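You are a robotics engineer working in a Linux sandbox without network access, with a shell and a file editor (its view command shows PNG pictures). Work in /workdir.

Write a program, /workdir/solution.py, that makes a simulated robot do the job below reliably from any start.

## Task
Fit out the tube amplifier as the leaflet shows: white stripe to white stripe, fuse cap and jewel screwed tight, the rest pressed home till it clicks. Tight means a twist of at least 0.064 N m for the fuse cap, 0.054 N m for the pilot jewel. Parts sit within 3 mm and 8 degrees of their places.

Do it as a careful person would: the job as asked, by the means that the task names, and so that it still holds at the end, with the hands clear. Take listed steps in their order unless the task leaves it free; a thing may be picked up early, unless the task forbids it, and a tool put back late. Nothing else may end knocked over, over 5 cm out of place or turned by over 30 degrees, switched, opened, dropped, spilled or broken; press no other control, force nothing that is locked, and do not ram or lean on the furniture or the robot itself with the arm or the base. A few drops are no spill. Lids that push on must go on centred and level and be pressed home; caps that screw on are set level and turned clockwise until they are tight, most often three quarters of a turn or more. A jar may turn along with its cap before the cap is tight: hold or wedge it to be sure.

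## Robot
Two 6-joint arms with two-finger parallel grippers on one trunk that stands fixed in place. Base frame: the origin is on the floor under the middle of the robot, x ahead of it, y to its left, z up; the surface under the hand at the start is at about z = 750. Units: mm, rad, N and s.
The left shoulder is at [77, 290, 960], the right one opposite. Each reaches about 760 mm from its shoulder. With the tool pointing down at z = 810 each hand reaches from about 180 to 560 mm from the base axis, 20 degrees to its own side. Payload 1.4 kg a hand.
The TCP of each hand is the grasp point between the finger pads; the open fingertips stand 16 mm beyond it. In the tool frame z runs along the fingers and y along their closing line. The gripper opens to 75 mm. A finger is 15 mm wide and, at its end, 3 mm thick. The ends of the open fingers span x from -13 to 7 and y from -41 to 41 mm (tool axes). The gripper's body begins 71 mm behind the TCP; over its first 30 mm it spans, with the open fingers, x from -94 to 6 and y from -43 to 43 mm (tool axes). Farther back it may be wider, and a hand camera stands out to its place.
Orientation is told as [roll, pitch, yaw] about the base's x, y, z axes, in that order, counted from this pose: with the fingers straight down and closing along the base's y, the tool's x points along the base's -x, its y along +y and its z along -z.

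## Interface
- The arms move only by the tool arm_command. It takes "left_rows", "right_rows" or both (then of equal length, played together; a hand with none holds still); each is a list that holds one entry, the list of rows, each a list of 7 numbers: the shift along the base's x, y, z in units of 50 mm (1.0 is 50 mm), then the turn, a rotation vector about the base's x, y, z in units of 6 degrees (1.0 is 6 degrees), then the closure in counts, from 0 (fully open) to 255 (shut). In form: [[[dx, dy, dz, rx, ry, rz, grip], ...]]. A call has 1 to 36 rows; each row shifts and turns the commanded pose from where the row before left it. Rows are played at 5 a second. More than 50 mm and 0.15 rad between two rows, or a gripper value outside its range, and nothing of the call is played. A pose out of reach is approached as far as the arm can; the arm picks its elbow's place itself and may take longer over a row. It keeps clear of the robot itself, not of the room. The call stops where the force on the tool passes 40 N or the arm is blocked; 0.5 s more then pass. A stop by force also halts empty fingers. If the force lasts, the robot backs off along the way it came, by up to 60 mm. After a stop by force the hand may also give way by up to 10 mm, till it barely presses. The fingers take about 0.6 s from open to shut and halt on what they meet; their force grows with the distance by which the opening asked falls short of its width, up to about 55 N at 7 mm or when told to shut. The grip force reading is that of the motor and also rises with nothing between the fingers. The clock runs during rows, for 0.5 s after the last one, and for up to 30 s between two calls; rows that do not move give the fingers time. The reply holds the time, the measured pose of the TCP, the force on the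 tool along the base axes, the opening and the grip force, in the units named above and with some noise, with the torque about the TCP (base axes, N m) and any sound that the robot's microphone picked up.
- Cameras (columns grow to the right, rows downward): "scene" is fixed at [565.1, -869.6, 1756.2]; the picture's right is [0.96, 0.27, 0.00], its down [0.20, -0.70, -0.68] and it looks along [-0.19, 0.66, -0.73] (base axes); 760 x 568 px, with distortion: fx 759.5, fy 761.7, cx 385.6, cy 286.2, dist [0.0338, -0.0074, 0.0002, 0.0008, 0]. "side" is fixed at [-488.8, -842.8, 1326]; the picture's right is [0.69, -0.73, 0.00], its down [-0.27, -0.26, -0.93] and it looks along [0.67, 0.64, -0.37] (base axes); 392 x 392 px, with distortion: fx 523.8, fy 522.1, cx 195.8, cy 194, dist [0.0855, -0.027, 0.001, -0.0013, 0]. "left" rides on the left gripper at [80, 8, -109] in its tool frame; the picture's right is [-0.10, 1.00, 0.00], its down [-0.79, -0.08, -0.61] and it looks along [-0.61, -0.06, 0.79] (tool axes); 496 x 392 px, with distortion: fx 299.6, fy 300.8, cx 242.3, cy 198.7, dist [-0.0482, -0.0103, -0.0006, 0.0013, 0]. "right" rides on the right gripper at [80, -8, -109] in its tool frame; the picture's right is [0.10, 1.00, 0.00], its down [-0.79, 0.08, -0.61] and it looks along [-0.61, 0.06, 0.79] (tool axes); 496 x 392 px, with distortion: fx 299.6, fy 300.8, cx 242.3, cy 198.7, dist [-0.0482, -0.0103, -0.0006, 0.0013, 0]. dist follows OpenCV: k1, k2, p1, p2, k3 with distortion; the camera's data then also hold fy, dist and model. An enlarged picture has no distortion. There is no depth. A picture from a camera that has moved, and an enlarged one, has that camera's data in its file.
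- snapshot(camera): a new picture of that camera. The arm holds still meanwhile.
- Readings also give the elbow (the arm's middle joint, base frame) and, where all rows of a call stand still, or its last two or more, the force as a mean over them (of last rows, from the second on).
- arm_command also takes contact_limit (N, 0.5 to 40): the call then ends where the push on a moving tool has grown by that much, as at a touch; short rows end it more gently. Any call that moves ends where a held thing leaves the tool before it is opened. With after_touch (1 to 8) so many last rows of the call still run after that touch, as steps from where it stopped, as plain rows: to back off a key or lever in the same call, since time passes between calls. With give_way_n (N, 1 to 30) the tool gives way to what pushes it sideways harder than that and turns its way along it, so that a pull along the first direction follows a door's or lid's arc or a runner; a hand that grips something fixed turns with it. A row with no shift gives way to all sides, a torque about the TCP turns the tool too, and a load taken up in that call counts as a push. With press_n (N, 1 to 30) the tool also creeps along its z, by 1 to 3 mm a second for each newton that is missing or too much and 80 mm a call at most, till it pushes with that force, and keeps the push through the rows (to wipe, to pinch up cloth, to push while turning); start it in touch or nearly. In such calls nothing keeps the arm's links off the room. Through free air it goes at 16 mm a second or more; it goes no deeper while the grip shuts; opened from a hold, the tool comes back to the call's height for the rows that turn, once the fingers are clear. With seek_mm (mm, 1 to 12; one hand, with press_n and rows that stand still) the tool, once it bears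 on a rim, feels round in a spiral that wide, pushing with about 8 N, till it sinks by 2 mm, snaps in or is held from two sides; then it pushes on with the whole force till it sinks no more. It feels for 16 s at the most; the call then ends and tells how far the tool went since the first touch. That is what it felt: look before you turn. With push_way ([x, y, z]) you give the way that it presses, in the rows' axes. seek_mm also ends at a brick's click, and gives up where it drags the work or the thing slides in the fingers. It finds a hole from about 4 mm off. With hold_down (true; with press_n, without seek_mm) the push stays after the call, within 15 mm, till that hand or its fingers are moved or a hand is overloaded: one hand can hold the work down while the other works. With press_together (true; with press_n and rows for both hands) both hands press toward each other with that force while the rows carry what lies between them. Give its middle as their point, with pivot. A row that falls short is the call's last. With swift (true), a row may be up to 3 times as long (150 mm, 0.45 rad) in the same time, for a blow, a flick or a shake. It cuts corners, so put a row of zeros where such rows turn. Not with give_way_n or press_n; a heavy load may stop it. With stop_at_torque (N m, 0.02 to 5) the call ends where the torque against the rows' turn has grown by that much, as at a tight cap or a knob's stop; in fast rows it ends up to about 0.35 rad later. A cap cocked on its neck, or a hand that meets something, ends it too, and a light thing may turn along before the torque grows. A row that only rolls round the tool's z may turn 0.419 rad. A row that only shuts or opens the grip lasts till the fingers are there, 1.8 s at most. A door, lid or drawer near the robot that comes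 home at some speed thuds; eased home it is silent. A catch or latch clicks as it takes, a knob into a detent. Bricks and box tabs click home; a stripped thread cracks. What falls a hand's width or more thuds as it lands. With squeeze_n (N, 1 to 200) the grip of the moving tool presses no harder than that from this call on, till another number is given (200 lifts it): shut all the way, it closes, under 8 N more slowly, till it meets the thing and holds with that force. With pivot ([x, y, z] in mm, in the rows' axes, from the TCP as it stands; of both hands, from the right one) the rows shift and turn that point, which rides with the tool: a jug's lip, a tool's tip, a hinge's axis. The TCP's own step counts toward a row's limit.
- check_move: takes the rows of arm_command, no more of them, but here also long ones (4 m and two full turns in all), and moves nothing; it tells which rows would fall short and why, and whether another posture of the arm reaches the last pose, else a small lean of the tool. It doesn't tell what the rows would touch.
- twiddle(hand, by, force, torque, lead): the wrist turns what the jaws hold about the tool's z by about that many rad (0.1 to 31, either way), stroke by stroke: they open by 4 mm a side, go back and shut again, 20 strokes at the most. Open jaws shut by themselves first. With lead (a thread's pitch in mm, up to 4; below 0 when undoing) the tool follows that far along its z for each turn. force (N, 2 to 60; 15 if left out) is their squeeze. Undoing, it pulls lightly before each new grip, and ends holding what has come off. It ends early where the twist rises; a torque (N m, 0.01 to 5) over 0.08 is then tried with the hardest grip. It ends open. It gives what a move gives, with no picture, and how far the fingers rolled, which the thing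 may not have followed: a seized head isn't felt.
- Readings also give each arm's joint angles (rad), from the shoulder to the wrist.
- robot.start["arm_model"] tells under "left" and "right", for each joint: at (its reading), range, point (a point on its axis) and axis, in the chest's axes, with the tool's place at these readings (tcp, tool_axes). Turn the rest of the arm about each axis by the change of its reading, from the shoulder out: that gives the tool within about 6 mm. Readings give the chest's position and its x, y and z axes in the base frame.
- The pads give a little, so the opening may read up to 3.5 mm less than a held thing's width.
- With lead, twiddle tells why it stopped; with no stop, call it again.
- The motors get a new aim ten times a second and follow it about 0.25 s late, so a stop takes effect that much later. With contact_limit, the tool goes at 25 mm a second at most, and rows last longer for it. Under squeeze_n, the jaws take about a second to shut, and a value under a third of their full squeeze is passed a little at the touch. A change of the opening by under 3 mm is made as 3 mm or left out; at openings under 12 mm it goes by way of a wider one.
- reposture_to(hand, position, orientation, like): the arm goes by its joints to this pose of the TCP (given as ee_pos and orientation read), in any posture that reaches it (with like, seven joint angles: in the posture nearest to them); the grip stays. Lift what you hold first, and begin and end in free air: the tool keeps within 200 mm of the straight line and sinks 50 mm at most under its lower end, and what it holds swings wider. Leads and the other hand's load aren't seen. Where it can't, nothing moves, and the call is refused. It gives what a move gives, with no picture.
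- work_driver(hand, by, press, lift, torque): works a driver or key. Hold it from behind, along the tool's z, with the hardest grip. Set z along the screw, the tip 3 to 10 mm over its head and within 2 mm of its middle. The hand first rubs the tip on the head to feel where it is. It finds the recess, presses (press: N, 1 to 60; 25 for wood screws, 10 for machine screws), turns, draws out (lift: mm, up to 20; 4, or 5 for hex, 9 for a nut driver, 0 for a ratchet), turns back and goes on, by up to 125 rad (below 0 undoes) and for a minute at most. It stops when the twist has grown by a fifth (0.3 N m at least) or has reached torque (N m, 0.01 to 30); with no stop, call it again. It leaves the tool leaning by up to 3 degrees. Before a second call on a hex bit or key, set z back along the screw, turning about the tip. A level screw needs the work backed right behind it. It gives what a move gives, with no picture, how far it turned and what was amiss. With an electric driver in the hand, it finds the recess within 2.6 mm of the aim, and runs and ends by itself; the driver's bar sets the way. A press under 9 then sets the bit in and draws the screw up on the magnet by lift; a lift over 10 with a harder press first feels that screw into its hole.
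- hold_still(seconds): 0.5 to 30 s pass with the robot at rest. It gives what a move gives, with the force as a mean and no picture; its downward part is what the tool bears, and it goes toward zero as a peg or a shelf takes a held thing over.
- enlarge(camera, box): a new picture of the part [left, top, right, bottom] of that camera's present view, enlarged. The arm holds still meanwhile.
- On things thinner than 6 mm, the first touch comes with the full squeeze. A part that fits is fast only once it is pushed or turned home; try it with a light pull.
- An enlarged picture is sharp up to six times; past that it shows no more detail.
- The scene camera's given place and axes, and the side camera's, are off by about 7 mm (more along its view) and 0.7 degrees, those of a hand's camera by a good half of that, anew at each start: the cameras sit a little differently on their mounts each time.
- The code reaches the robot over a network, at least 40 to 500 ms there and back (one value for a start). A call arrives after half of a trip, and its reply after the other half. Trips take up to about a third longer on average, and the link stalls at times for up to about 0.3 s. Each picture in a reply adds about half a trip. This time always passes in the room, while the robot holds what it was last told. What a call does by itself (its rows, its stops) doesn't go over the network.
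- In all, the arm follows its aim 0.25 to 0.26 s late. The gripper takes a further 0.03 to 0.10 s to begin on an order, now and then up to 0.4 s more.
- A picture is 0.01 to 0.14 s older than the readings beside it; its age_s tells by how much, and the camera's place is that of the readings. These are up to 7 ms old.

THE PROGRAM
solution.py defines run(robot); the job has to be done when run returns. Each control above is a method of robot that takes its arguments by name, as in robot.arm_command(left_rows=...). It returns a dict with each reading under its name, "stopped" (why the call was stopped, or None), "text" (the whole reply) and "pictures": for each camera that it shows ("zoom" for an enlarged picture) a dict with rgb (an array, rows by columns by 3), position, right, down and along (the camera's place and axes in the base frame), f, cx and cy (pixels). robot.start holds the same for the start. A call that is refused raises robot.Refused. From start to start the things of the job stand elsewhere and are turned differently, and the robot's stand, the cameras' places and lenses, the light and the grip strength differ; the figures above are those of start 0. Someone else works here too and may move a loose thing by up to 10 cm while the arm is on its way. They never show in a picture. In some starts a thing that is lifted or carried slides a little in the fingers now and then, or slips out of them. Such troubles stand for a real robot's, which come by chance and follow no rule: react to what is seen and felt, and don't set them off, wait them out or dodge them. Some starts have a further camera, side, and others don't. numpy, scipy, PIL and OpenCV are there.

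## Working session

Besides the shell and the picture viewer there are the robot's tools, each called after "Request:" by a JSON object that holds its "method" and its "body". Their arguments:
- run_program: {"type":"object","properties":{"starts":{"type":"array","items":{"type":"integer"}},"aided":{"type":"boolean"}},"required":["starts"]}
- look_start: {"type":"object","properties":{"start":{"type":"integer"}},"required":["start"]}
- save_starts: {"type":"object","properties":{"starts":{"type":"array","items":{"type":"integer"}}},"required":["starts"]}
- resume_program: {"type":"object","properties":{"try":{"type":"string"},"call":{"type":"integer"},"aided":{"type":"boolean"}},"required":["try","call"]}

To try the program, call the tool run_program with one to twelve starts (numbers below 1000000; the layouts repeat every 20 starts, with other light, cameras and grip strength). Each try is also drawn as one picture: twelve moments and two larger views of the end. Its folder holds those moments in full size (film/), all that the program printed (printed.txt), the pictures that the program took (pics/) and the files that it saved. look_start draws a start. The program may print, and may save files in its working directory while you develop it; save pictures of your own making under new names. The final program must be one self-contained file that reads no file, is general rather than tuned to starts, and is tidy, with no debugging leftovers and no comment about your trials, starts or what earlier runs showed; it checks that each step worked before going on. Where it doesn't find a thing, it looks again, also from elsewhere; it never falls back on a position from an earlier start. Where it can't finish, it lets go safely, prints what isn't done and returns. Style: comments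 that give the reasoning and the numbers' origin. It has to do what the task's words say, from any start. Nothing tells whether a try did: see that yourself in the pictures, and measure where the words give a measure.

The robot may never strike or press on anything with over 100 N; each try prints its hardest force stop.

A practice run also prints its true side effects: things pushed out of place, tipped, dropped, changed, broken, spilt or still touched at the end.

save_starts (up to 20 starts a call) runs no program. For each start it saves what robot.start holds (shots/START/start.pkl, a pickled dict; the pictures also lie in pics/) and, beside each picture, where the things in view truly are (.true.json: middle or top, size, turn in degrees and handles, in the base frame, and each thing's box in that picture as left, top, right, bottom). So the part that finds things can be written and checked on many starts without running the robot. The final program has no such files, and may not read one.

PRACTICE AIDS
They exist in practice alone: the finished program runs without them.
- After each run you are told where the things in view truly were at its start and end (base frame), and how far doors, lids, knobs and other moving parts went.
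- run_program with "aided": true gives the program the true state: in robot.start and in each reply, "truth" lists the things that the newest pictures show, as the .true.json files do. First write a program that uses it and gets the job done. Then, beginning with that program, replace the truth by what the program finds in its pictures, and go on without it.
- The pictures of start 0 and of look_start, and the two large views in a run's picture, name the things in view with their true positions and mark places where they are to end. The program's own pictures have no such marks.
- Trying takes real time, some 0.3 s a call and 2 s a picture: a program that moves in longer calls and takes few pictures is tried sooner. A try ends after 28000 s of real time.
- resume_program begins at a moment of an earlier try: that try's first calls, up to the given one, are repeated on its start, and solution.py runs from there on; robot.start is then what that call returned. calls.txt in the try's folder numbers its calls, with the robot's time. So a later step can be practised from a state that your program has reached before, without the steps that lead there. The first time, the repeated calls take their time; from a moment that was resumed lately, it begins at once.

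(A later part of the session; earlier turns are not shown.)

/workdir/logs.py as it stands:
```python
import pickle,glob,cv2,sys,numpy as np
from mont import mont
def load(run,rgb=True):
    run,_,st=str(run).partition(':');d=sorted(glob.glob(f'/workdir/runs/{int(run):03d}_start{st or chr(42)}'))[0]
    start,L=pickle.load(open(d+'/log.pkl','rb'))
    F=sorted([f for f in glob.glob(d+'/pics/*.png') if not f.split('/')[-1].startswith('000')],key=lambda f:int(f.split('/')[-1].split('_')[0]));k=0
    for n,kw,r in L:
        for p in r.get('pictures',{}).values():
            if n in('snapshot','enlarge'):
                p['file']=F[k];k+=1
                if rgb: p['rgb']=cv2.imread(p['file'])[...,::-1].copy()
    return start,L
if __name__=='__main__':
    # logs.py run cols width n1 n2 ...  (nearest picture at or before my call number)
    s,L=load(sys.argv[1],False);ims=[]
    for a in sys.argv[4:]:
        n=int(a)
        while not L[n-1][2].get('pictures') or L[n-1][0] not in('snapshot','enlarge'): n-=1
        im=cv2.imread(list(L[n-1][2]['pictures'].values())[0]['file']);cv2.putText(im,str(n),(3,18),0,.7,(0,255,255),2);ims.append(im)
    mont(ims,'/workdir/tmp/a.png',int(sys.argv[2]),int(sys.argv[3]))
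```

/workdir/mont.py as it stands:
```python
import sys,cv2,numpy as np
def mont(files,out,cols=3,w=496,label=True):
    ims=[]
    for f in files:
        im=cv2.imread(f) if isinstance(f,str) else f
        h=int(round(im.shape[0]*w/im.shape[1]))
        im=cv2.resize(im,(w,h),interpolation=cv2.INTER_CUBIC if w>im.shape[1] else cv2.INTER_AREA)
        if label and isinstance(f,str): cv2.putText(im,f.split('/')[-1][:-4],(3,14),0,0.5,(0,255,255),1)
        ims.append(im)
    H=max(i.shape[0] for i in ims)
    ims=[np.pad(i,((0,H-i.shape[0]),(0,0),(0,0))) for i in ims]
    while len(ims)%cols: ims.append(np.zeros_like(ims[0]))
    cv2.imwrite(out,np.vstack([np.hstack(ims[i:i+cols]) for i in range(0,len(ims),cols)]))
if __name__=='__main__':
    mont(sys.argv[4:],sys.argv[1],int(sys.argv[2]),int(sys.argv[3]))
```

Request:
{"method": "run_program", "body": {"starts": [34,35,36,37,38,39], "aided": false}}

```text
start 34: the program ran to its end; ended at 40 s after 38 calls; force stops 0; side effects: none; picture: runs/014_start34/film.png
truly, at the start (base frame, mm): mains fuse middle [388.0, 195.0, 776.0], turned -90.0 degrees; fuse cap middle [328.0, 195.0, 770.0], turned -90.0 degrees; pilot jewel middle [328.0, 257.0, 770.0], turned -90.0 degrees; amplifier knob middle [328.0, -235.0, 768.0], turned -90.0 degrees; amplifier knob middle [328.0, -297.0, 768.0], turned -90.0 degrees; amplifier knob middle [328.0, -359.0, 768.0], turned -90.0 degrees; preamp tube middle [392.0, -235.0, 788.0], turned -90.0 degrees; preamp tube middle [392.0, -297.0, 788.0], turned -90.0 degrees; preamp tube middle [392.0, -359.0, 788.0], turned -90.0 degrees; tube shield middle [456.0, -235.0, 791.0], turned -90.0 degrees; tube shield middle [456.0, -297.0, 791.0], turned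 -90.0 degrees; tube shield middle [456.0, -359.0, 791.0], turned -90.0 degrees; rectifier tube middle [454.0, 195.0, 810.0], turned -90.0 degrees; power tube middle [454.0, 257.0, 806.0], turned -90.0 degrees; power tube middle [454.0, 319.0, 806.0], turned -90.0 degrees; filter can middle [388.0, 319.0, 800.0], turned -90.0 degrees
truly, at the end (base frame, mm): mains fuse middle [388.0, 195.0, 776.0], turned -90.0 degrees; fuse cap middle [328.0, 195.0, 770.0], turned -90.0 degrees; pilot jewel middle [328.0, 257.0, 770.0], turned -90.0 degrees; amplifier knob middle [328.0, -235.0, 768.0], turned -90.0 degrees; amplifier knob middle [328.0, -297.0, 768.0], turned -90.0 degrees; amplifier knob middle [328.0, -359.0, 768.0], turned -90.0 degrees; preamp tube middle [392.0, -235.0, 788.0], turned -90.0 degrees; preamp tube middle [392.0, -297.0, 788.0], turned -90.0 degrees; preamp tube middle [392.0, -359.0, 788.0], turned -90.0 degrees; tube shield middle [456.0, -235.0, 791.0], turned -90.0 degrees; tube shield middle [456.0, -297.0, 791.0], turned -90.0 degrees; tube shield middle [456.0, -359.0, 791.0], turned -90.0 degrees; rectifier tube middle [454.0, 195.0, 810.0], turned -90.0 degrees; power tube middle [454.0, 257.0, 806.0], turned -90.0 degrees; power tube middle [454.0, 319.0, 806.0], turned -90.0 degrees; filter can middle [388.0, 319.0, 800.0], turned -90.0 degrees
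    result = _quantile(arr,
                       quantiles=q,
    ...<2 lines>...
                       out=out,
                       weights=wgt)
    slices_having_nans = np.isnan(arr[-1, ...])
                                  ~~~^^^^^^^^^
IndexError: index -1 is out of bounds for axis 0 with size 0

start 35: the program ran to its end; ended at 41 s after 38 calls; force stops 0; side effects: none; picture: runs/014_start35/film.png
truly, at the start (base frame, mm): mains fuse middle [388.0, 195.0, 776.0], turned -90.0 degrees; fuse cap middle [328.0, 195.0, 770.0], turned -90.0 degrees; pilot jewel middle [328.0, 257.0, 770.0], turned -90.0 degrees; amplifier knob middle [328.0, -235.0, 768.0], turned -90.0 degrees; amplifier knob middle [328.0, -297.0, 768.0], turned -90.0 degrees; amplifier knob middle [328.0, -359.0, 768.0], turned -90.0 degrees; preamp tube middle [392.0, -235.0, 788.0], turned -90.0 degrees; preamp tube middle [392.0, -297.0, 788.0], turned -90.0 degrees; preamp tube middle [392.0, -359.0, 788.0], turned -90.0 degrees; tube shield middle [456.0, -235.0, 791.0], turned -90.0 degrees; tube shield middle [456.0, -297.0, 791.0], turned -90.0 degrees; tube shield middle [456.0, -359.0, 791.0], turned -90.0 degrees; rectifier tube middle [454.0, 195.0, 810.0], turned -90.0 degrees; power tube middle [454.0, 257.0, 806.0], turned -90.0 degrees; power tube middle [454.0, 319.0, 806.0], turned -90.0 degrees; filter can middle [388.0, 319.0, 800.0], turned -90.0 degrees
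truly, at the end (base frame, mm): mains fuse middle [388.0, 195.0, 776.0], turned -90.0 degrees; fuse cap middle [328.0, 195.0, 770.0], turned -90.0 degrees; pilot jewel middle [328.0, 257.0, 770.0], turned -90.0 degrees; amplifier knob middle [328.0, -235.0, 768.0], turned -90.0 degrees; amplifier knob middle [328.0, -297.0, 768.0], turned -90.0 degrees; amplifier knob middle [328.0, -359.0, 768.0], turned -90.0 degrees; preamp tube middle [392.0, -235.0, 788.0], turned -90.0 degrees; preamp tube middle [392.0, -297.0, 788.0], turned -90.0 degrees; preamp tube middle [392.0, -359.0, 788.0], turned -90.0 degrees; tube shield middle [456.0, -235.0, 791.0], turned -90.0 degrees; tube shield middle [456.0, -297.0, 791.0], turned -90.0 degrees; tube shield middle [456.0, -359.0, 791.0], turned -90.0 degrees; rectifier tube middle [454.0, 195.0, 810.0], turned -90.0 degrees; power tube middle [454.0, 257.0, 806.0], turned -90.0 degrees; power tube middle [454.0, 319.0, 806.0], turned -90.0 degrees; filter can middle [388.0, 319.0, 800.0], turned -90.0 degrees
    result = _quantile(arr,
                       quantiles=q,
    ...<2 lines>...
                       out=out,
                       weights=wgt)
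    slices_having_nans = np.isnan(arr[-1, ...])
                                  ~~~^^^^^^^^^
IndexError: index -1 is out of bounds for axis 0 with size 0

start 36: the program ran to its end; ended at 43 s after 38 calls; force stops 0; side effects: none; picture: runs/014_start36/film.png
truly, at the start (base frame, mm): mains fuse middle [388.0, 195.0, 776.0], turned -90.0 degrees; fuse cap middle [328.0, 195.0, 770.0], turned -90.0 degrees; pilot jewel middle [328.0, 257.0, 770.0], turned -90.0 degrees; amplifier knob middle [328.0, -235.0, 768.0], turned -90.0 degrees; amplifier knob middle [328.0, -297.0, 768.0], turned -90.0 degrees; amplifier knob middle [328.0, -359.0, 768.0], turned -90.0 degrees; preamp tube middle [392.0, -235.0, 788.0], turned -90.0 degrees; preamp tube middle [392.0, -297.0, 788.0], turned -90.0 degrees; preamp tube middle [392.0, -359.0, 788.0], turned -90.0 degrees; tube shield middle [456.0, -235.0, 791.0], turned -90.0 degrees; tube shield middle [456.0, -297.0, 791.0], turned -90.0 degrees; tube shield middle [456.0, -359.0, 791.0], turned -90.0 degrees; rectifier tube middle [454.0, 195.0, 810.0], turned -90.0 degrees; power tube middle [454.0, 257.0, 806.0], turned -90.0 degrees; power tube middle [454.0, 319.0, 806.0], turned -90.0 degrees; filter can middle [388.0, 319.0, 800.0], turned -90.0 degrees
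truly, at the end (base frame, mm): mains fuse middle [388.0, 195.0, 776.0], turned -90.0 degrees; fuse cap middle [328.0, 195.0, 770.0], turned -90.0 degrees; pilot jewel middle [328.0, 257.0, 770.0], turned -90.0 degrees; amplifier knob middle [328.0, -235.0, 768.0], turned -90.0 degrees; amplifier knob middle [328.0, -297.0, 768.0], turned -90.0 degrees; amplifier knob middle [328.0, -359.0, 768.0], turned -90.0 degrees; preamp tube middle [392.0, -235.0, 788.0], turned -90.0 degrees; preamp tube middle [392.0, -297.0, 788.0], turned -90.0 degrees; preamp tube middle [392.0, -359.0, 788.0], turned -90.0 degrees; tube shield middle [456.0, -235.0, 791.0], turned -90.0 degrees; tube shield middle [456.0, -297.0, 791.0], turned -90.0 degrees; tube shield middle [456.0, -359.0, 791.0], turned -90.0 degrees; rectifier tube middle [454.0, 195.0, 810.0], turned -90.0 degrees; power tube middle [454.0, 257.0, 806.0], turned -90.0 degrees; power tube middle [454.0, 319.0, 806.0], turned -90.0 degrees; filter can middle [388.0, 319.0, 800.0], turned -90.0 degrees
    result = _quantile(arr,
                       quantiles=q,
    ...<2 lines>...
                       out=out,
                       weights=wgt)
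    slices_having_nans = np.isnan(arr[-1, ...])
                                  ~~~^^^^^^^^^
IndexError: index -1 is out of bounds for axis 0 with size 0

start 37: the program ran to its end; ended at 1408 s after 1045 calls; force stops 0; side effects: none; picture: runs/014_start37/film.png
truly, at the start (base frame, mm): mains fuse middle [388.0, 195.0, 776.0], turned -90.0 degrees; fuse cap middle [328.0, 195.0, 770.0], turned -90.0 degrees; pilot jewel middle [328.0, 257.0, 770.0], turned -90.0 degrees; amplifier knob middle [328.0, -235.0, 768.0], turned -90.0 degrees; amplifier knob middle [328.0, -297.0, 768.0], turned -90.0 degrees; amplifier knob middle [328.0, -359.0, 768.0], turned -90.0 degrees; preamp tube middle [392.0, -235.0, 788.0], turned -90.0 degrees; preamp tube middle [392.0, -297.0, 788.0], turned -90.0 degrees; preamp tube middle [392.0, -359.0, 788.0], turned -90.0 degrees; tube shield middle [456.0, -235.0, 791.0], turned -90.0 degrees; tube shield middle [456.0, -297.0, 791.0], turned -90.0 degrees; tube shield middle [456.0, -359.0, 791.0], turned -90.0 degrees; rectifier tube middle [454.0, 195.0, 810.0], turned -90.0 degrees; power tube middle [454.0, 257.0, 806.0], turned -90.0 degrees; power tube middle [454.0, 319.0, 806.0], turned -90.0 degrees; filter can middle [388.0, 319.0, 800.0], turned -90.0 degrees
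truly, at the end (base frame, mm): fuse cap middle [344.0, 60.0, 831.0], turned -90.0 degrees; pilot jewel middle [336.0, 6.0, 815.0], turned -90.0 degrees; amplifier knob middle [338.0, -154.0, 816.0], turned -90.0 degrees; amplifier knob middle [338.0, -102.0, 816.0], turned -90.0 degrees; amplifier knob middle [338.0, -50.0, 816.0], turned -91.0 degrees; preamp tube middle [384.0, 10.0, 836.0], turned -90.0 degrees; preamp tube middle [384.0, -50.0, 836.0], turned -90.0 degrees; preamp tube middle [384.0, -110.0, 836.0], turned -90.0 degrees; tube shield middle [384.0, 10.0, 837.0], turned -91.0 degrees; tube shield middle [384.0, -50.0, 837.0], turned -91.0 degrees; tube shield middle [384.0, -110.0, 837.0], turned -91.0 degrees; rectifier tube middle [436.0, 42.0, 855.0], turned -88.0 degrees; power tube middle [436.0, -20.0, 851.0], turned -90.0 degrees; power tube middle [436.0, -82.0, 851.0], turned -97.0 degrees; filter can middle [366.0, 110.0, 845.0], turned -89.0 degrees; paper roll middle [575.0, 155.0, 778.0], turned 180.0 degrees

start 38: the program ran to its end; ended at 41 s after 38 calls; force stops 0; side effects: none; picture: runs/014_start38/film.png
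truly, at the start (base frame, mm): mains fuse middle [388.0, 195.0, 776.0], turned -90.0 degrees; fuse cap middle [328.0, 195.0, 770.0], turned -90.0 degrees; pilot jewel middle [328.0, 257.0, 770.0], turned -90.0 degrees; amplifier knob middle [328.0, -235.0, 768.0], turned -90.0 degrees; amplifier knob middle [328.0, -297.0, 768.0], turned -90.0 degrees; amplifier knob middle [328.0, -359.0, 768.0], turned -90.0 degrees; preamp tube middle [392.0, -235.0, 788.0], turned -90.0 degrees; preamp tube middle [392.0, -297.0, 788.0], turned -90.0 degrees; preamp tube middle [392.0, -359.0, 788.0], turned -90.0 degrees; tube shield middle [456.0, -235.0, 791.0], turned -90.0 degrees; tube shield middle [456.0, -297.0, 791.0], turned -90.0 degrees; tube shield middle [456.0, -359.0, 791.0], turned -90.0 degrees; rectifier tube middle [454.0, 195.0, 810.0], turned -90.0 degrees; power tube middle [454.0, 257.0, 806.0], turned -90.0 degrees; power tube middle [454.0, 319.0, 806.0], turned -90.0 degrees; filter can middle [388.0, 319.0, 800.0], turned -90.0 degrees
truly, at the end (base frame, mm): mains fuse middle [388.0, 195.0, 776.0], turned -90.0 degrees; fuse cap middle [328.0, 195.0, 770.0], turned -90.0 degrees; pilot jewel middle [328.0, 257.0, 770.0], turned -90.0 degrees; amplifier knob middle [328.0, -235.0, 768.0], turned -90.0 degrees; amplifier knob middle [328.0, -297.0, 768.0], turned -90.0 degrees; amplifier knob middle [328.0, -359.0, 768.0], turned -90.0 degrees; preamp tube middle [392.0, -235.0, 788.0], turned -90.0 degrees; preamp tube middle [392.0, -297.0, 788.0], turned -90.0 degrees; preamp tube middle [392.0, -359.0, 788.0], turned -90.0 degrees; tube shield middle [456.0, -235.0, 791.0], turned -90.0 degrees; tube shield middle [456.0, -297.0, 791.0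], turned -90.0 degrees; tube shield middle [456.0, -359.0, 791.0], turned -90.0 degrees; rectifier tube middle [454.0, 195.0, 810.0], turned -90.0 degrees; power tube middle [454.0, 257.0, 806.0], turned -90.0 degrees; power tube middle [454.0, 319.0, 806.0], turned -90.0 degrees; filter can middle [388.0, 319.0, 800.0], turned -90.0 degrees
    result = _quantile(arr,
                       quantiles=q,
    ...<2 lines>...
                       out=out,
                       weights=wgt)
    slices_having_nans = np.isnan(arr[-1, ...])
                                  ~~~^^^^^^^^^
IndexError: index -1 is out of bounds for axis 0 with size 0

start 39: the program ran to its end; ended at 39 s after 38 calls; force stops 0; side effects: none; picture: runs/014_start39/film.png
truly, at the start (base frame, mm): mains fuse middle [388.0, 195.0, 776.0], turned -90.0 degrees; fuse cap middle [328.0, 195.0, 770.0], turned -90.0 degrees; pilot jewel middle [328.0, 257.0, 770.0], turned -90.0 degrees; amplifier knob middle [328.0, -235.0, 768.0], turned -90.0 degrees; amplifier knob middle [328.0, -297.0, 768.0], turned -90.0 degrees; amplifier knob middle [328.0, -359.0, 768.0], turned -90.0 degrees; preamp tube middle [392.0, -235.0, 788.0], turned -90.0 degrees; preamp tube middle [392.0, -297.0, 788.0], turned -90.0 degrees; preamp tube middle [392.0, -359.0, 788.0], turned -90.0 degrees; tube shield middle [456.0, -235.0, 791.0], turned -90.0 degrees; tube shield middle [456.0, -297.0, 791.0], turned -90.0 degrees; tube shield middle [456.0, -359.0, 791.0], turned -90.0 degrees; rectifier tube middle [454.0, 195.0, 810.0], turned -90.0 degrees; power tube middle [454.0, 257.0, 806.0], turned -90.0 degrees; power tube middle [454.0, 319.0, 806.0], turned -90.0 degrees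; filter can middle [388.0, 319.0, 800.0], turned -90.0 degrees
truly, at the end (base frame, mm): mains fuse middle [388.0, 195.0, 776.0], turned -90.0 degrees; fuse cap middle [328.0, 195.0, 770.0], turned -90.0 degrees; pilot jewel middle [328.0, 257.0, 770.0], turned -90.0 degrees; amplifier knob middle [328.0, -235.0, 768.0], turned -90.0 degrees; amplifier knob middle [328.0, -297.0, 768.0], turned -90.0 degrees; amplifier knob middle [328.0, -359.0, 768.0], turned -90.0 degrees; preamp tube middle [392.0, -235.0, 788.0], turned -90.0 degrees; preamp tube middle [392.0, -297.0, 788.0], turned -90.0 degrees; preamp tube middle [392.0, -359.0, 788.0], turned -90.0 degrees; tube shield middle [456.0, -235.0, 791.0], turned -90.0 degrees; tube shield middle [456.0, -297.0, 791.0], turned -90.0 degrees; tube shield middle [456.0, -359.0, 791.0], turned -90.0 degrees; rectifier tube middle [454.0, 195.0, 810.0], turned -90.0 degrees; power tube middle [454.0, 257.0, 806.0], turned -90.0 degrees; power tube middle [454.0, 319.0, 806.0], turned -90.0 degrees; filter can middle [388.0, 319.0, 800.0], turned -90.0 degrees
    result = _quantile(arr,
                       quantiles=q,
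    ...<2 lines>...
                       out=out,
                       weights=wgt)
    slices_having_nans = np.isnan(arr[-1, ...])
                                  ~~~^^^^^^^^^
IndexError: index -1 is out of bounds for axis 0 with size 0
```

```bash
cd /workdir && for s in 34 35 36 37 38 39; do grep -hE "CHASSIS|SURVEY|real time" runs/014_start$s/dev.txt; grep -h "place_camera" runs/014_start$s/dev.txt | head -6 | cut -c1-170; done; grep -E "=====|mark|snap|TROUBLE" runs/014_start37/dev.txt | sed -E 's/<fasten.* t/ t/' | cut -c1-130
```

```text
CHASSIS [-2.45 -3.39  2.31  0.    0.   -0.5 ]
real time 59 in calls 39
   fit ov018 #11 place_camera/look step [ 0.08 -0.27 -3.95 -2.15  0.81 -0.89] sd [0.5  0.33 0.34 0.07 0.13 0.05] share 0.77 n 891 0.3s
   fit ov020 #22 place_camera/look step [ 4.99 -1.59 -3.89 -0.43  1.49 -0.34] sd [0.44 0.31 0.36 0.06 0.12 0.04] share 0.85 n 970 0.2s
   fit ov021 #26 place_camera/look step [-1.64  2.31 -0.14  0.11 -0.34 -0.14] sd [0.45 0.36 0.29 0.09 0.12 0.06] share 0.88 n 471 0.2s
   fit ov022 #29 place_camera/look step [ 0.09  0.16  0.58  0.16 -0.09  0.17] sd [0.69 0.7  0.29 0.19 0.18 0.15] share 0.81 n 193 0.2s
   fit ov023 #34 place_camera/look step [ 2.54  2.39 -1.55 -0.32  0.34 -0.1 ] sd [0.44 0.38 0.31 0.08 0.13 0.05] share 0.84 n 551 0.2s
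   fit ov024 #37 place_camera/look step [ 0.34 -0.38  0.11  0.1  -0.07 -0.02] sd [0.62 0.42 0.27 0.11 0.18 0.1 ] share 0.85 n 277 0.1s
CHASSIS [-4.59 -3.95  3.67  0.    0.   -1.46]
real time 54 in calls 39
   fit ov018 #11 place_camera/look step [ 2.86 -1.02 -2.49 -0.17  0.87  1.76] sd [0.64 0.38 0.36 0.08 0.18 0.05] share 0.62 n 891 0.4s
   fit ov020 #22 place_camera/look step [ 5.93 14.09 -5.1   2.08 -4.22 -2.06] sd [0.44 0.28 0.36 0.05 0.13 0.04] share 0.86 n 870 0.2s
   fit ov021 #26 place_camera/look step [-1.35  2.26 -2.76  0.46 -0.57  0.05] sd [0.54 0.4  0.32 0.1  0.16 0.06] share 0.74 n 527 0.2s
   fit ov022 #29 place_camera/look step [ 0.4   0.59 -0.4   0.16 -0.27 -0.26] sd [0.66 0.58 0.3  0.16 0.19 0.14] share 0.80 n 209 0.1s
   fit ov023 #34 place_camera/look step [ 8.4  -1.81 -1.02  0.01 -0.14 -0.01] sd [0.43 0.37 0.3  0.08 0.12 0.05] share 0.87 n 593 0.2s
   fit ov024 #37 place_camera/look step [-0.69  0.13 -0.27  0.02 -0.18 -0.02] sd [0.63 0.43 0.27 0.11 0.17 0.1 ] share 0.85 n 284 0.1s
CHASSIS [ 0.99 -3.82  1.61  0.    0.   -0.05]
real time 62 in calls 43
   fit ov018 #11 place_camera/look step [-2.62  0.05 -2.6  -2.15  0.3   1.54] sd [0.47 0.31 0.31 0.07 0.12 0.04] share 0.83 n 894 0.6s
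   fit ov020 #22 place_camera/look step [ 4.82 -6.58 -3.55 -2.38  3.4  -2.35] sd [0.47 0.33 0.39 0.07 0.13 0.04] share 0.82 n 1014 0.2s
   fit ov021 #26 place_camera/look step [ 2.57  1.42 -0.56  0.18 -0.04  0.08] sd [0.42 0.33 0.28 0.08 0.12 0.05] share 0.90 n 534 0.2s
   fit ov022 #29 place_camera/look step [ 0.28  0.46 -0.14  0.   -0.04  0.01] sd [0.62 0.66 0.29 0.18 0.17 0.12] share 0.90 n 199 0.1s
   fit ov023 #34 place_camera/look step [ 4.52  5.64 -1.64 -0.24  0.38 -0.11] sd [0.44 0.39 0.31 0.09 0.13 0.05] share 0.85 n 555 0.4s
   fit ov024 #37 place_camera/look step [ 0.63  0.92  1.03  0.02 -0.21  0.2 ] sd [0.65 0.43 0.27 0.11 0.18 0.11] share 0.84 n 279 0.3s
CHASSIS [ 0.66 -1.15  4.25  0.    0.    0.26]
SURVEY 15 of 16 [0.4, 0.3, 0.3, 0.2, 0.4, 0.2, 0.5, 0.3, 0.5, 0.4, 0.2, 0.2, 0.4, 0.6, 0.3]
SURVEY 16 of 16 [0.3, 0.3, 0.3, 0.5, 0.3, 0.2, 0.4, 0.1, 0.3, 0.4, 0.1, 0.1, 0.2, 0.5, 0.4, 0.2]
real time 1995 in calls 1864
   fit ov018 #11 place_camera/look step [ 1.09  5.19 -6.32 -0.41  3.37 -1.95] sd [0.44 0.27 0.23 0.06 0.12 0.04] share 0.83 n 979 0.2s
   fit ov020 #22 place_camera/look step [-1.59  5.78 -3.58  2.23  0.62 -0.16] sd [0.45 0.31 0.34 0.05 0.13 0.04] share 0.86 n 887 0.2s
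   fit ov021 #26 place_camera/look step [-1.22 -0.59 -0.18 -0.04  0.15  0.01] sd [0.45 0.36 0.28 0.09 0.12 0.06] share 0.88 n 459 0.2s
   fit ov022 #29 place_camera/look step [ 0.26  0.43  0.97  0.07 -0.09  0.07] sd [0.65 0.71 0.29 0.2  0.18 0.13] share 0.84 n 195 0.2s
   fit ov023 #34 place_camera/look step [-3.38 -3.37 -1.74 -0.73  0.21  0.06] sd [0.48 0.38 0.3  0.08 0.13 0.06] share 0.88 n 566 0.2s
   fit ov024 #37 place_camera/look step [-0.03 -0.8   0.08 -0.03 -0.1  -0.05] sd [0.6  0.41 0.27 0.1  0.17 0.1 ] share 0.83 n 290 0.1s
CHASSIS [ 0.33 -2.56  5.01  0.    0.   -0.21]
real time 59 in calls 41
   fit ov018 #11 place_camera/look step [-1.38 -4.09 -5.42 -2.06  0.41  1.19] sd [0.67 0.4  0.45 0.07 0.17 0.06] share 0.68 n 903 0.4s
   fit ov020 #22 place_camera/look step [ 0.83  5.6  -6.55  1.01 -1.05 -2.22] sd [0.61 0.32 0.32 0.06 0.16 0.04] share 0.68 n 844 0.2s
   fit ov021 #26 place_camera/look step [-1.11  3.16 -1.26  0.72 -0.43  0.23] sd [0.5  0.36 0.3  0.09 0.15 0.06] share 0.76 n 556 0.2s
   fit ov022 #29 place_camera/look step [ 1.67 -0.76  0.19  0.33 -0.16 -0.35] sd [0.61 0.62 0.27 0.17 0.17 0.12] share 0.78 n 215 0.1s
   fit ov023 #34 place_camera/look step [ 2.68 -2.2  -2.04 -0.43 -0.44 -0.07] sd [0.49 0.41 0.31 0.09 0.14 0.06] share 0.70 n 550 0.3s
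   fit ov024 #37 place_camera/look step [ 0.31  0.07  0.31  0.06 -0.1  -0.05] sd [0.67 0.44 0.28 0.11 0.19 0.11] share 0.68 n 264 0.1s
CHASSIS [1.44 0.66 2.19 0.   0.   0.28]
real time 59 in calls 39
   fit ov018 #11 place_camera/look step [-0.52 -1.21 -1.94  1.78 -0.33  0.27] sd [0.53 0.34 0.34 0.07 0.14 0.05] share 0.73 n 902 0.2s
   fit ov020 #22 place_camera/look step [-2.23  1.37 -2.88  1.93  1.37  1.97] sd [0.46 0.29 0.33 0.06 0.13 0.04] share 0.85 n 920 0.3s
   fit ov021 #26 place_camera/look step [ 3.61  1.77 -3.19 -0.   -0.16 -0.11] sd [0.43 0.33 0.28 0.08 0.12 0.06] share 0.87 n 536 0.2s
   fit ov022 #29 place_camera/look step [-0.04  0.84  0.53  0.04 -0.01 -0.03] sd [0.6  0.65 0.27 0.18 0.17 0.12] share 0.82 n 200 0.1s
   fit ov023 #34 place_camera/look step [-7.67 -4.51 -1.18 -0.55 -0.05  0.17] sd [0.48 0.37 0.29 0.08 0.13 0.06] share 0.85 n 515 0.2s
   fit ov024 #37 place_camera/look step [-0.36 -0.81  0.31 -0.14 -0.14  0.01] sd [0.6  0.43 0.26 0.1  0.17 0.1 ] share 0.81 n 279 0.2s
===== fuse left [ -3.88 214.92] 30 0 t 59.3
===== fuse cap left [-63.98 214.86] 0 60 t 141.1
===== jewel left [-63.98 277.26] 0 -45 t 324.2
===== knob right [ -64.16 -338.61] 20 0 t 90.7
   mark -0.5
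   mark 0.5
   mark None
   mark None
#345 push<press t553 part [-4.5 -1.9 -2.5] [-0.5 0.4 0.1] lag [-43 -41 -45] F [0 1 22] Tz -0.01 op 20.9 snap 
===== knob right [ -64.12 -276.56] 20 0 t 560.3
   mark -1.0
   mark 0.5
   mark None
   mark None
#394 push<press t608 part [-6.9 -2.4 -4.3] [-0.8 0.8 0.3] lag [-55 -42 -41] F [-0 0 23] Tz 0.01 op 20.9 snap 
===== knob right [ -64.13 -214.78] 20 0 t 614.8
   mark -1.0
   mark 0.5
   mark None
   mark None
   mark None
   mark None
#484 push<press t718 part [-2.2 0.4 -0.4] [-0.1 -0.1 -0.0] lag [-44 -26 -30] F [1 1 18] Tz 0.06 op 20.9 snap 
===== preamp tube right [   0.11 -338.79] 20 -15 t 723.8
#532 push<press t776 part [-2.7 -0.5 -0.7] [-0.3 -0.0 0.3] lag [-42 -26 -41] F [1 1 18] Tz 0.03 op 20.2 snap 
===== preamp tube right [   0.1  -276.71] 20 0 t 782.9
#582 push<press t836 part [-3.3 -0.8 -0.8] [-0.4 0.4 0.2] lag [-40 -32 -48] F [-1 -1 18] Tz -0.02 op 20.9 snap 
===== preamp tube right [   0.07 -214.7 ] 20 0 t 843.3
#635 push<press t901 part [-5.6 -3.5 -4.3] [-1.1 0.9 0.1] lag [-51 -51 -72] F [-1 -0 26] Tz 0.04 op 20.9 snap 
===== shield right [  64.02 -338.86] 20 0 t 909.1
#700 push<press t977 part [-4.4 -1.0 -3.5] [-0.7 0.7 0.2] lag [-53 -33 -48] F [-2 -1 22] Tz 0.02 op 28.4 snap 
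===== shield right [  64.09 -276.75] 20 0 t 984.0
#783 push<press t1083 part [-3.7 0.4 -2.6] [-0.6 0.3 0.2] lag [-41 -35 -49] F [2 1 19] Tz 0.08 op 28.4 snap 
===== shield right [  64.1  -214.81] 20 15 t 1089.6
#847 push<press t1158 part [-7.2 -3.5 -8.2] [-1.4 1.1 0.2] lag [-55 -57 -72] F [2 2 27] Tz -0.01 op 27.7 snap 
===== power tube left [ 62.28 339.39] 25 -45 t 508.3
   mark 1.0
   mark 0.0
   mark -0.5
   mark 1.0
   mark -6.5
#896 push<press t1226 part [-0.4 0.3 0.2] [-0.2 -0.0 0.8] lag [-8 8 -19] F [2 -2 6] Tz -0.05 op 29.2 snap 
===== power tube left [ 62.39 277.04] 20 -15 t 1231.5
   mark 0.5
   mark 0.0
   mark 0.0
   mark 0.0
   mark 0.5
#945 push<press t1282 part [0.9 1.5 -2.1] [-0.3 -0.3 0.8] lag [-31 22 -51] F [-0 1 14] Tz 0.02 op 28.8 snap 
===== filter can left [ -4.06 339.2 ] 20 0 t 1289.3
   mark 0.5
   mark -0.5
   mark 0.0
   mark 0.0
   mark 0.0
#991 push<press t1339 part [-0.9 1.8 -1.5] [-0.3 -0.2 0.9] lag [-37 21 -39] F [-0 -2 18] Tz 0.16 op 34.2 snap 
===== rectifier left [ 62.37 214.92] 20 -45 t 1345.2
   mark 0.0
   mark 0.0
   mark 1.0
   mark -1.0
   mark 1.5
#1038 push<press t1397 part [-1.2 2.4 -1.5] [0.0 0.0 0.7] lag [-42 28 -60] F [-1 1 17] Tz -0.04 op 37.4 snap 
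```

View /workdir/runs/014_start37/film.png

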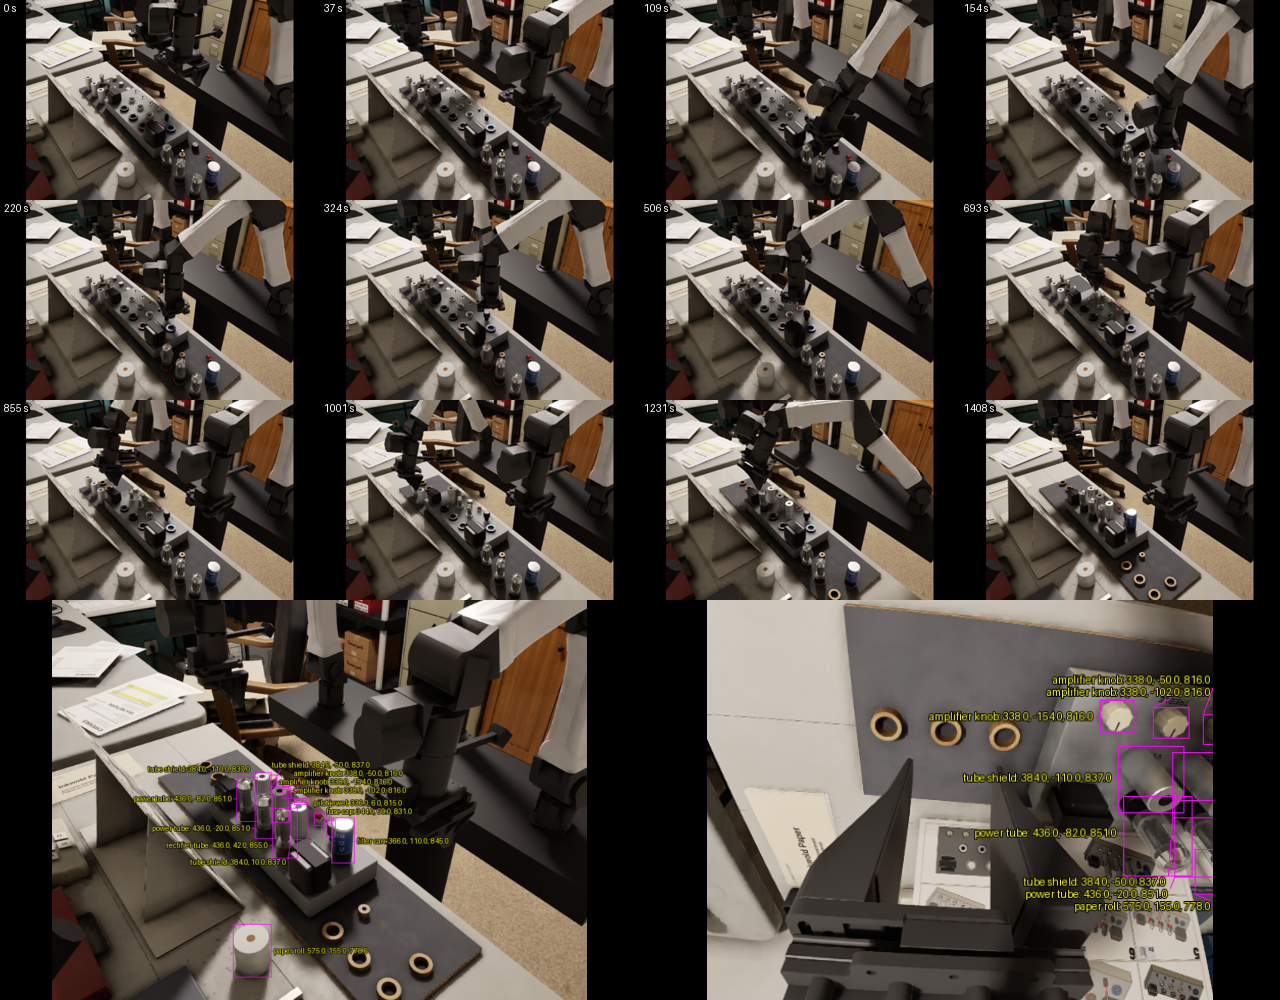

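```bash
cd /workdir && awk '/=====/{n++} n==13' runs/014_start37/dev.txt | grep -E "fit|mark" | cut -c1-150 | tail -14; ls runs/014_start37/ | grep -E "^ov" | wc -l
```

```text
   fit ov288 #875 place_camera/look step [ 0.02 -0.22  0.13  0.06 -0.15 -0.1 ] sd [0.03 0.06 0.06 0.02 0.03 0.03] share 0.77 n 1039 0.4s
   fit ov289 #875 place_thing/see_standing step [-0.03 -0.03  0.1   0.    0.11  0.  ] sd [0.08 0.09 0.12 0.08 0.09 0.1 ] share 0.76 n 299 0.2s
   mark -0.5
   fit ov290 #880 place_camera/look step [ 0.51 -0.42 -1.55 -0.01 -0.02 -0.06] sd [0.09 0.11 0.15 0.03 0.06 0.03] share 0.81 n 595 0.3s
   fit ov291 #884 place_camera/look step [-0.01 -0.22  0.26  0.01 -0.01 -0.03] sd [0.05 0.07 0.09 0.02 0.04 0.03] share 0.80 n 762 0.4s
   fit ov292 #884 place_thing/see_held step [-0.39  0.39  0.62 -0.    0.68 -0.  ] sd [0.13 0.15 0.28 0.22 0.22 0.1 ] share 0.76 n 186 0.0s
   fit ov293 #884 place_thing/see_held step [-0.61  0.7   1.24 -0.29  0.39 -0.  ] sd [0.15 0.17 0.33 0.25 0.24 0.1 ] share 0.84 n 184 0.1s
   mark 1.0
   mark -6.5
   fit ov294 #890 place_camera/look step [ 1.35  1.09  0.18 -0.06 -0.    0.25] sd [0.04 0.07 0.08 0.02 0.04 0.03] share 0.82 n 810 0.4s
   fit ov295 #890 place_thing/see_held step [ 0.03  0.1  -0.22  0.3   0.15  0.  ] sd [0.14 0.16 0.26 0.22 0.21 0.1 ] share 0.75 n 185 0.0s
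   fit ov296 #890 place_thing/see_held step [ 0.09  0.02 -0.45  0.46  0.3   0.  ] sd [0.16 0.17 0.32 0.25 0.24 0.1 ] share 0.77 n 186 0.1s
   fit ov297 #902 place_camera/look step [-0.17  0.1   0.08  0.01 -0.17 -0.12] sd [0.06 0.07 0.1  0.03 0.03 0.03] share 0.81 n 932 0.4s
   fit ov298 #902 place_thing/check step [-0.1   0.28  0.47  0.44  0.34 -0.  ] sd [0.16 0.17 0.43 0.17 0.17 0.5 ] share 0.76 n 198 0.1s
346
```

```bash
cd /workdir && python3 logs.py 14:37 2 700 884 902 933 1027
```

```text
(no output)
```

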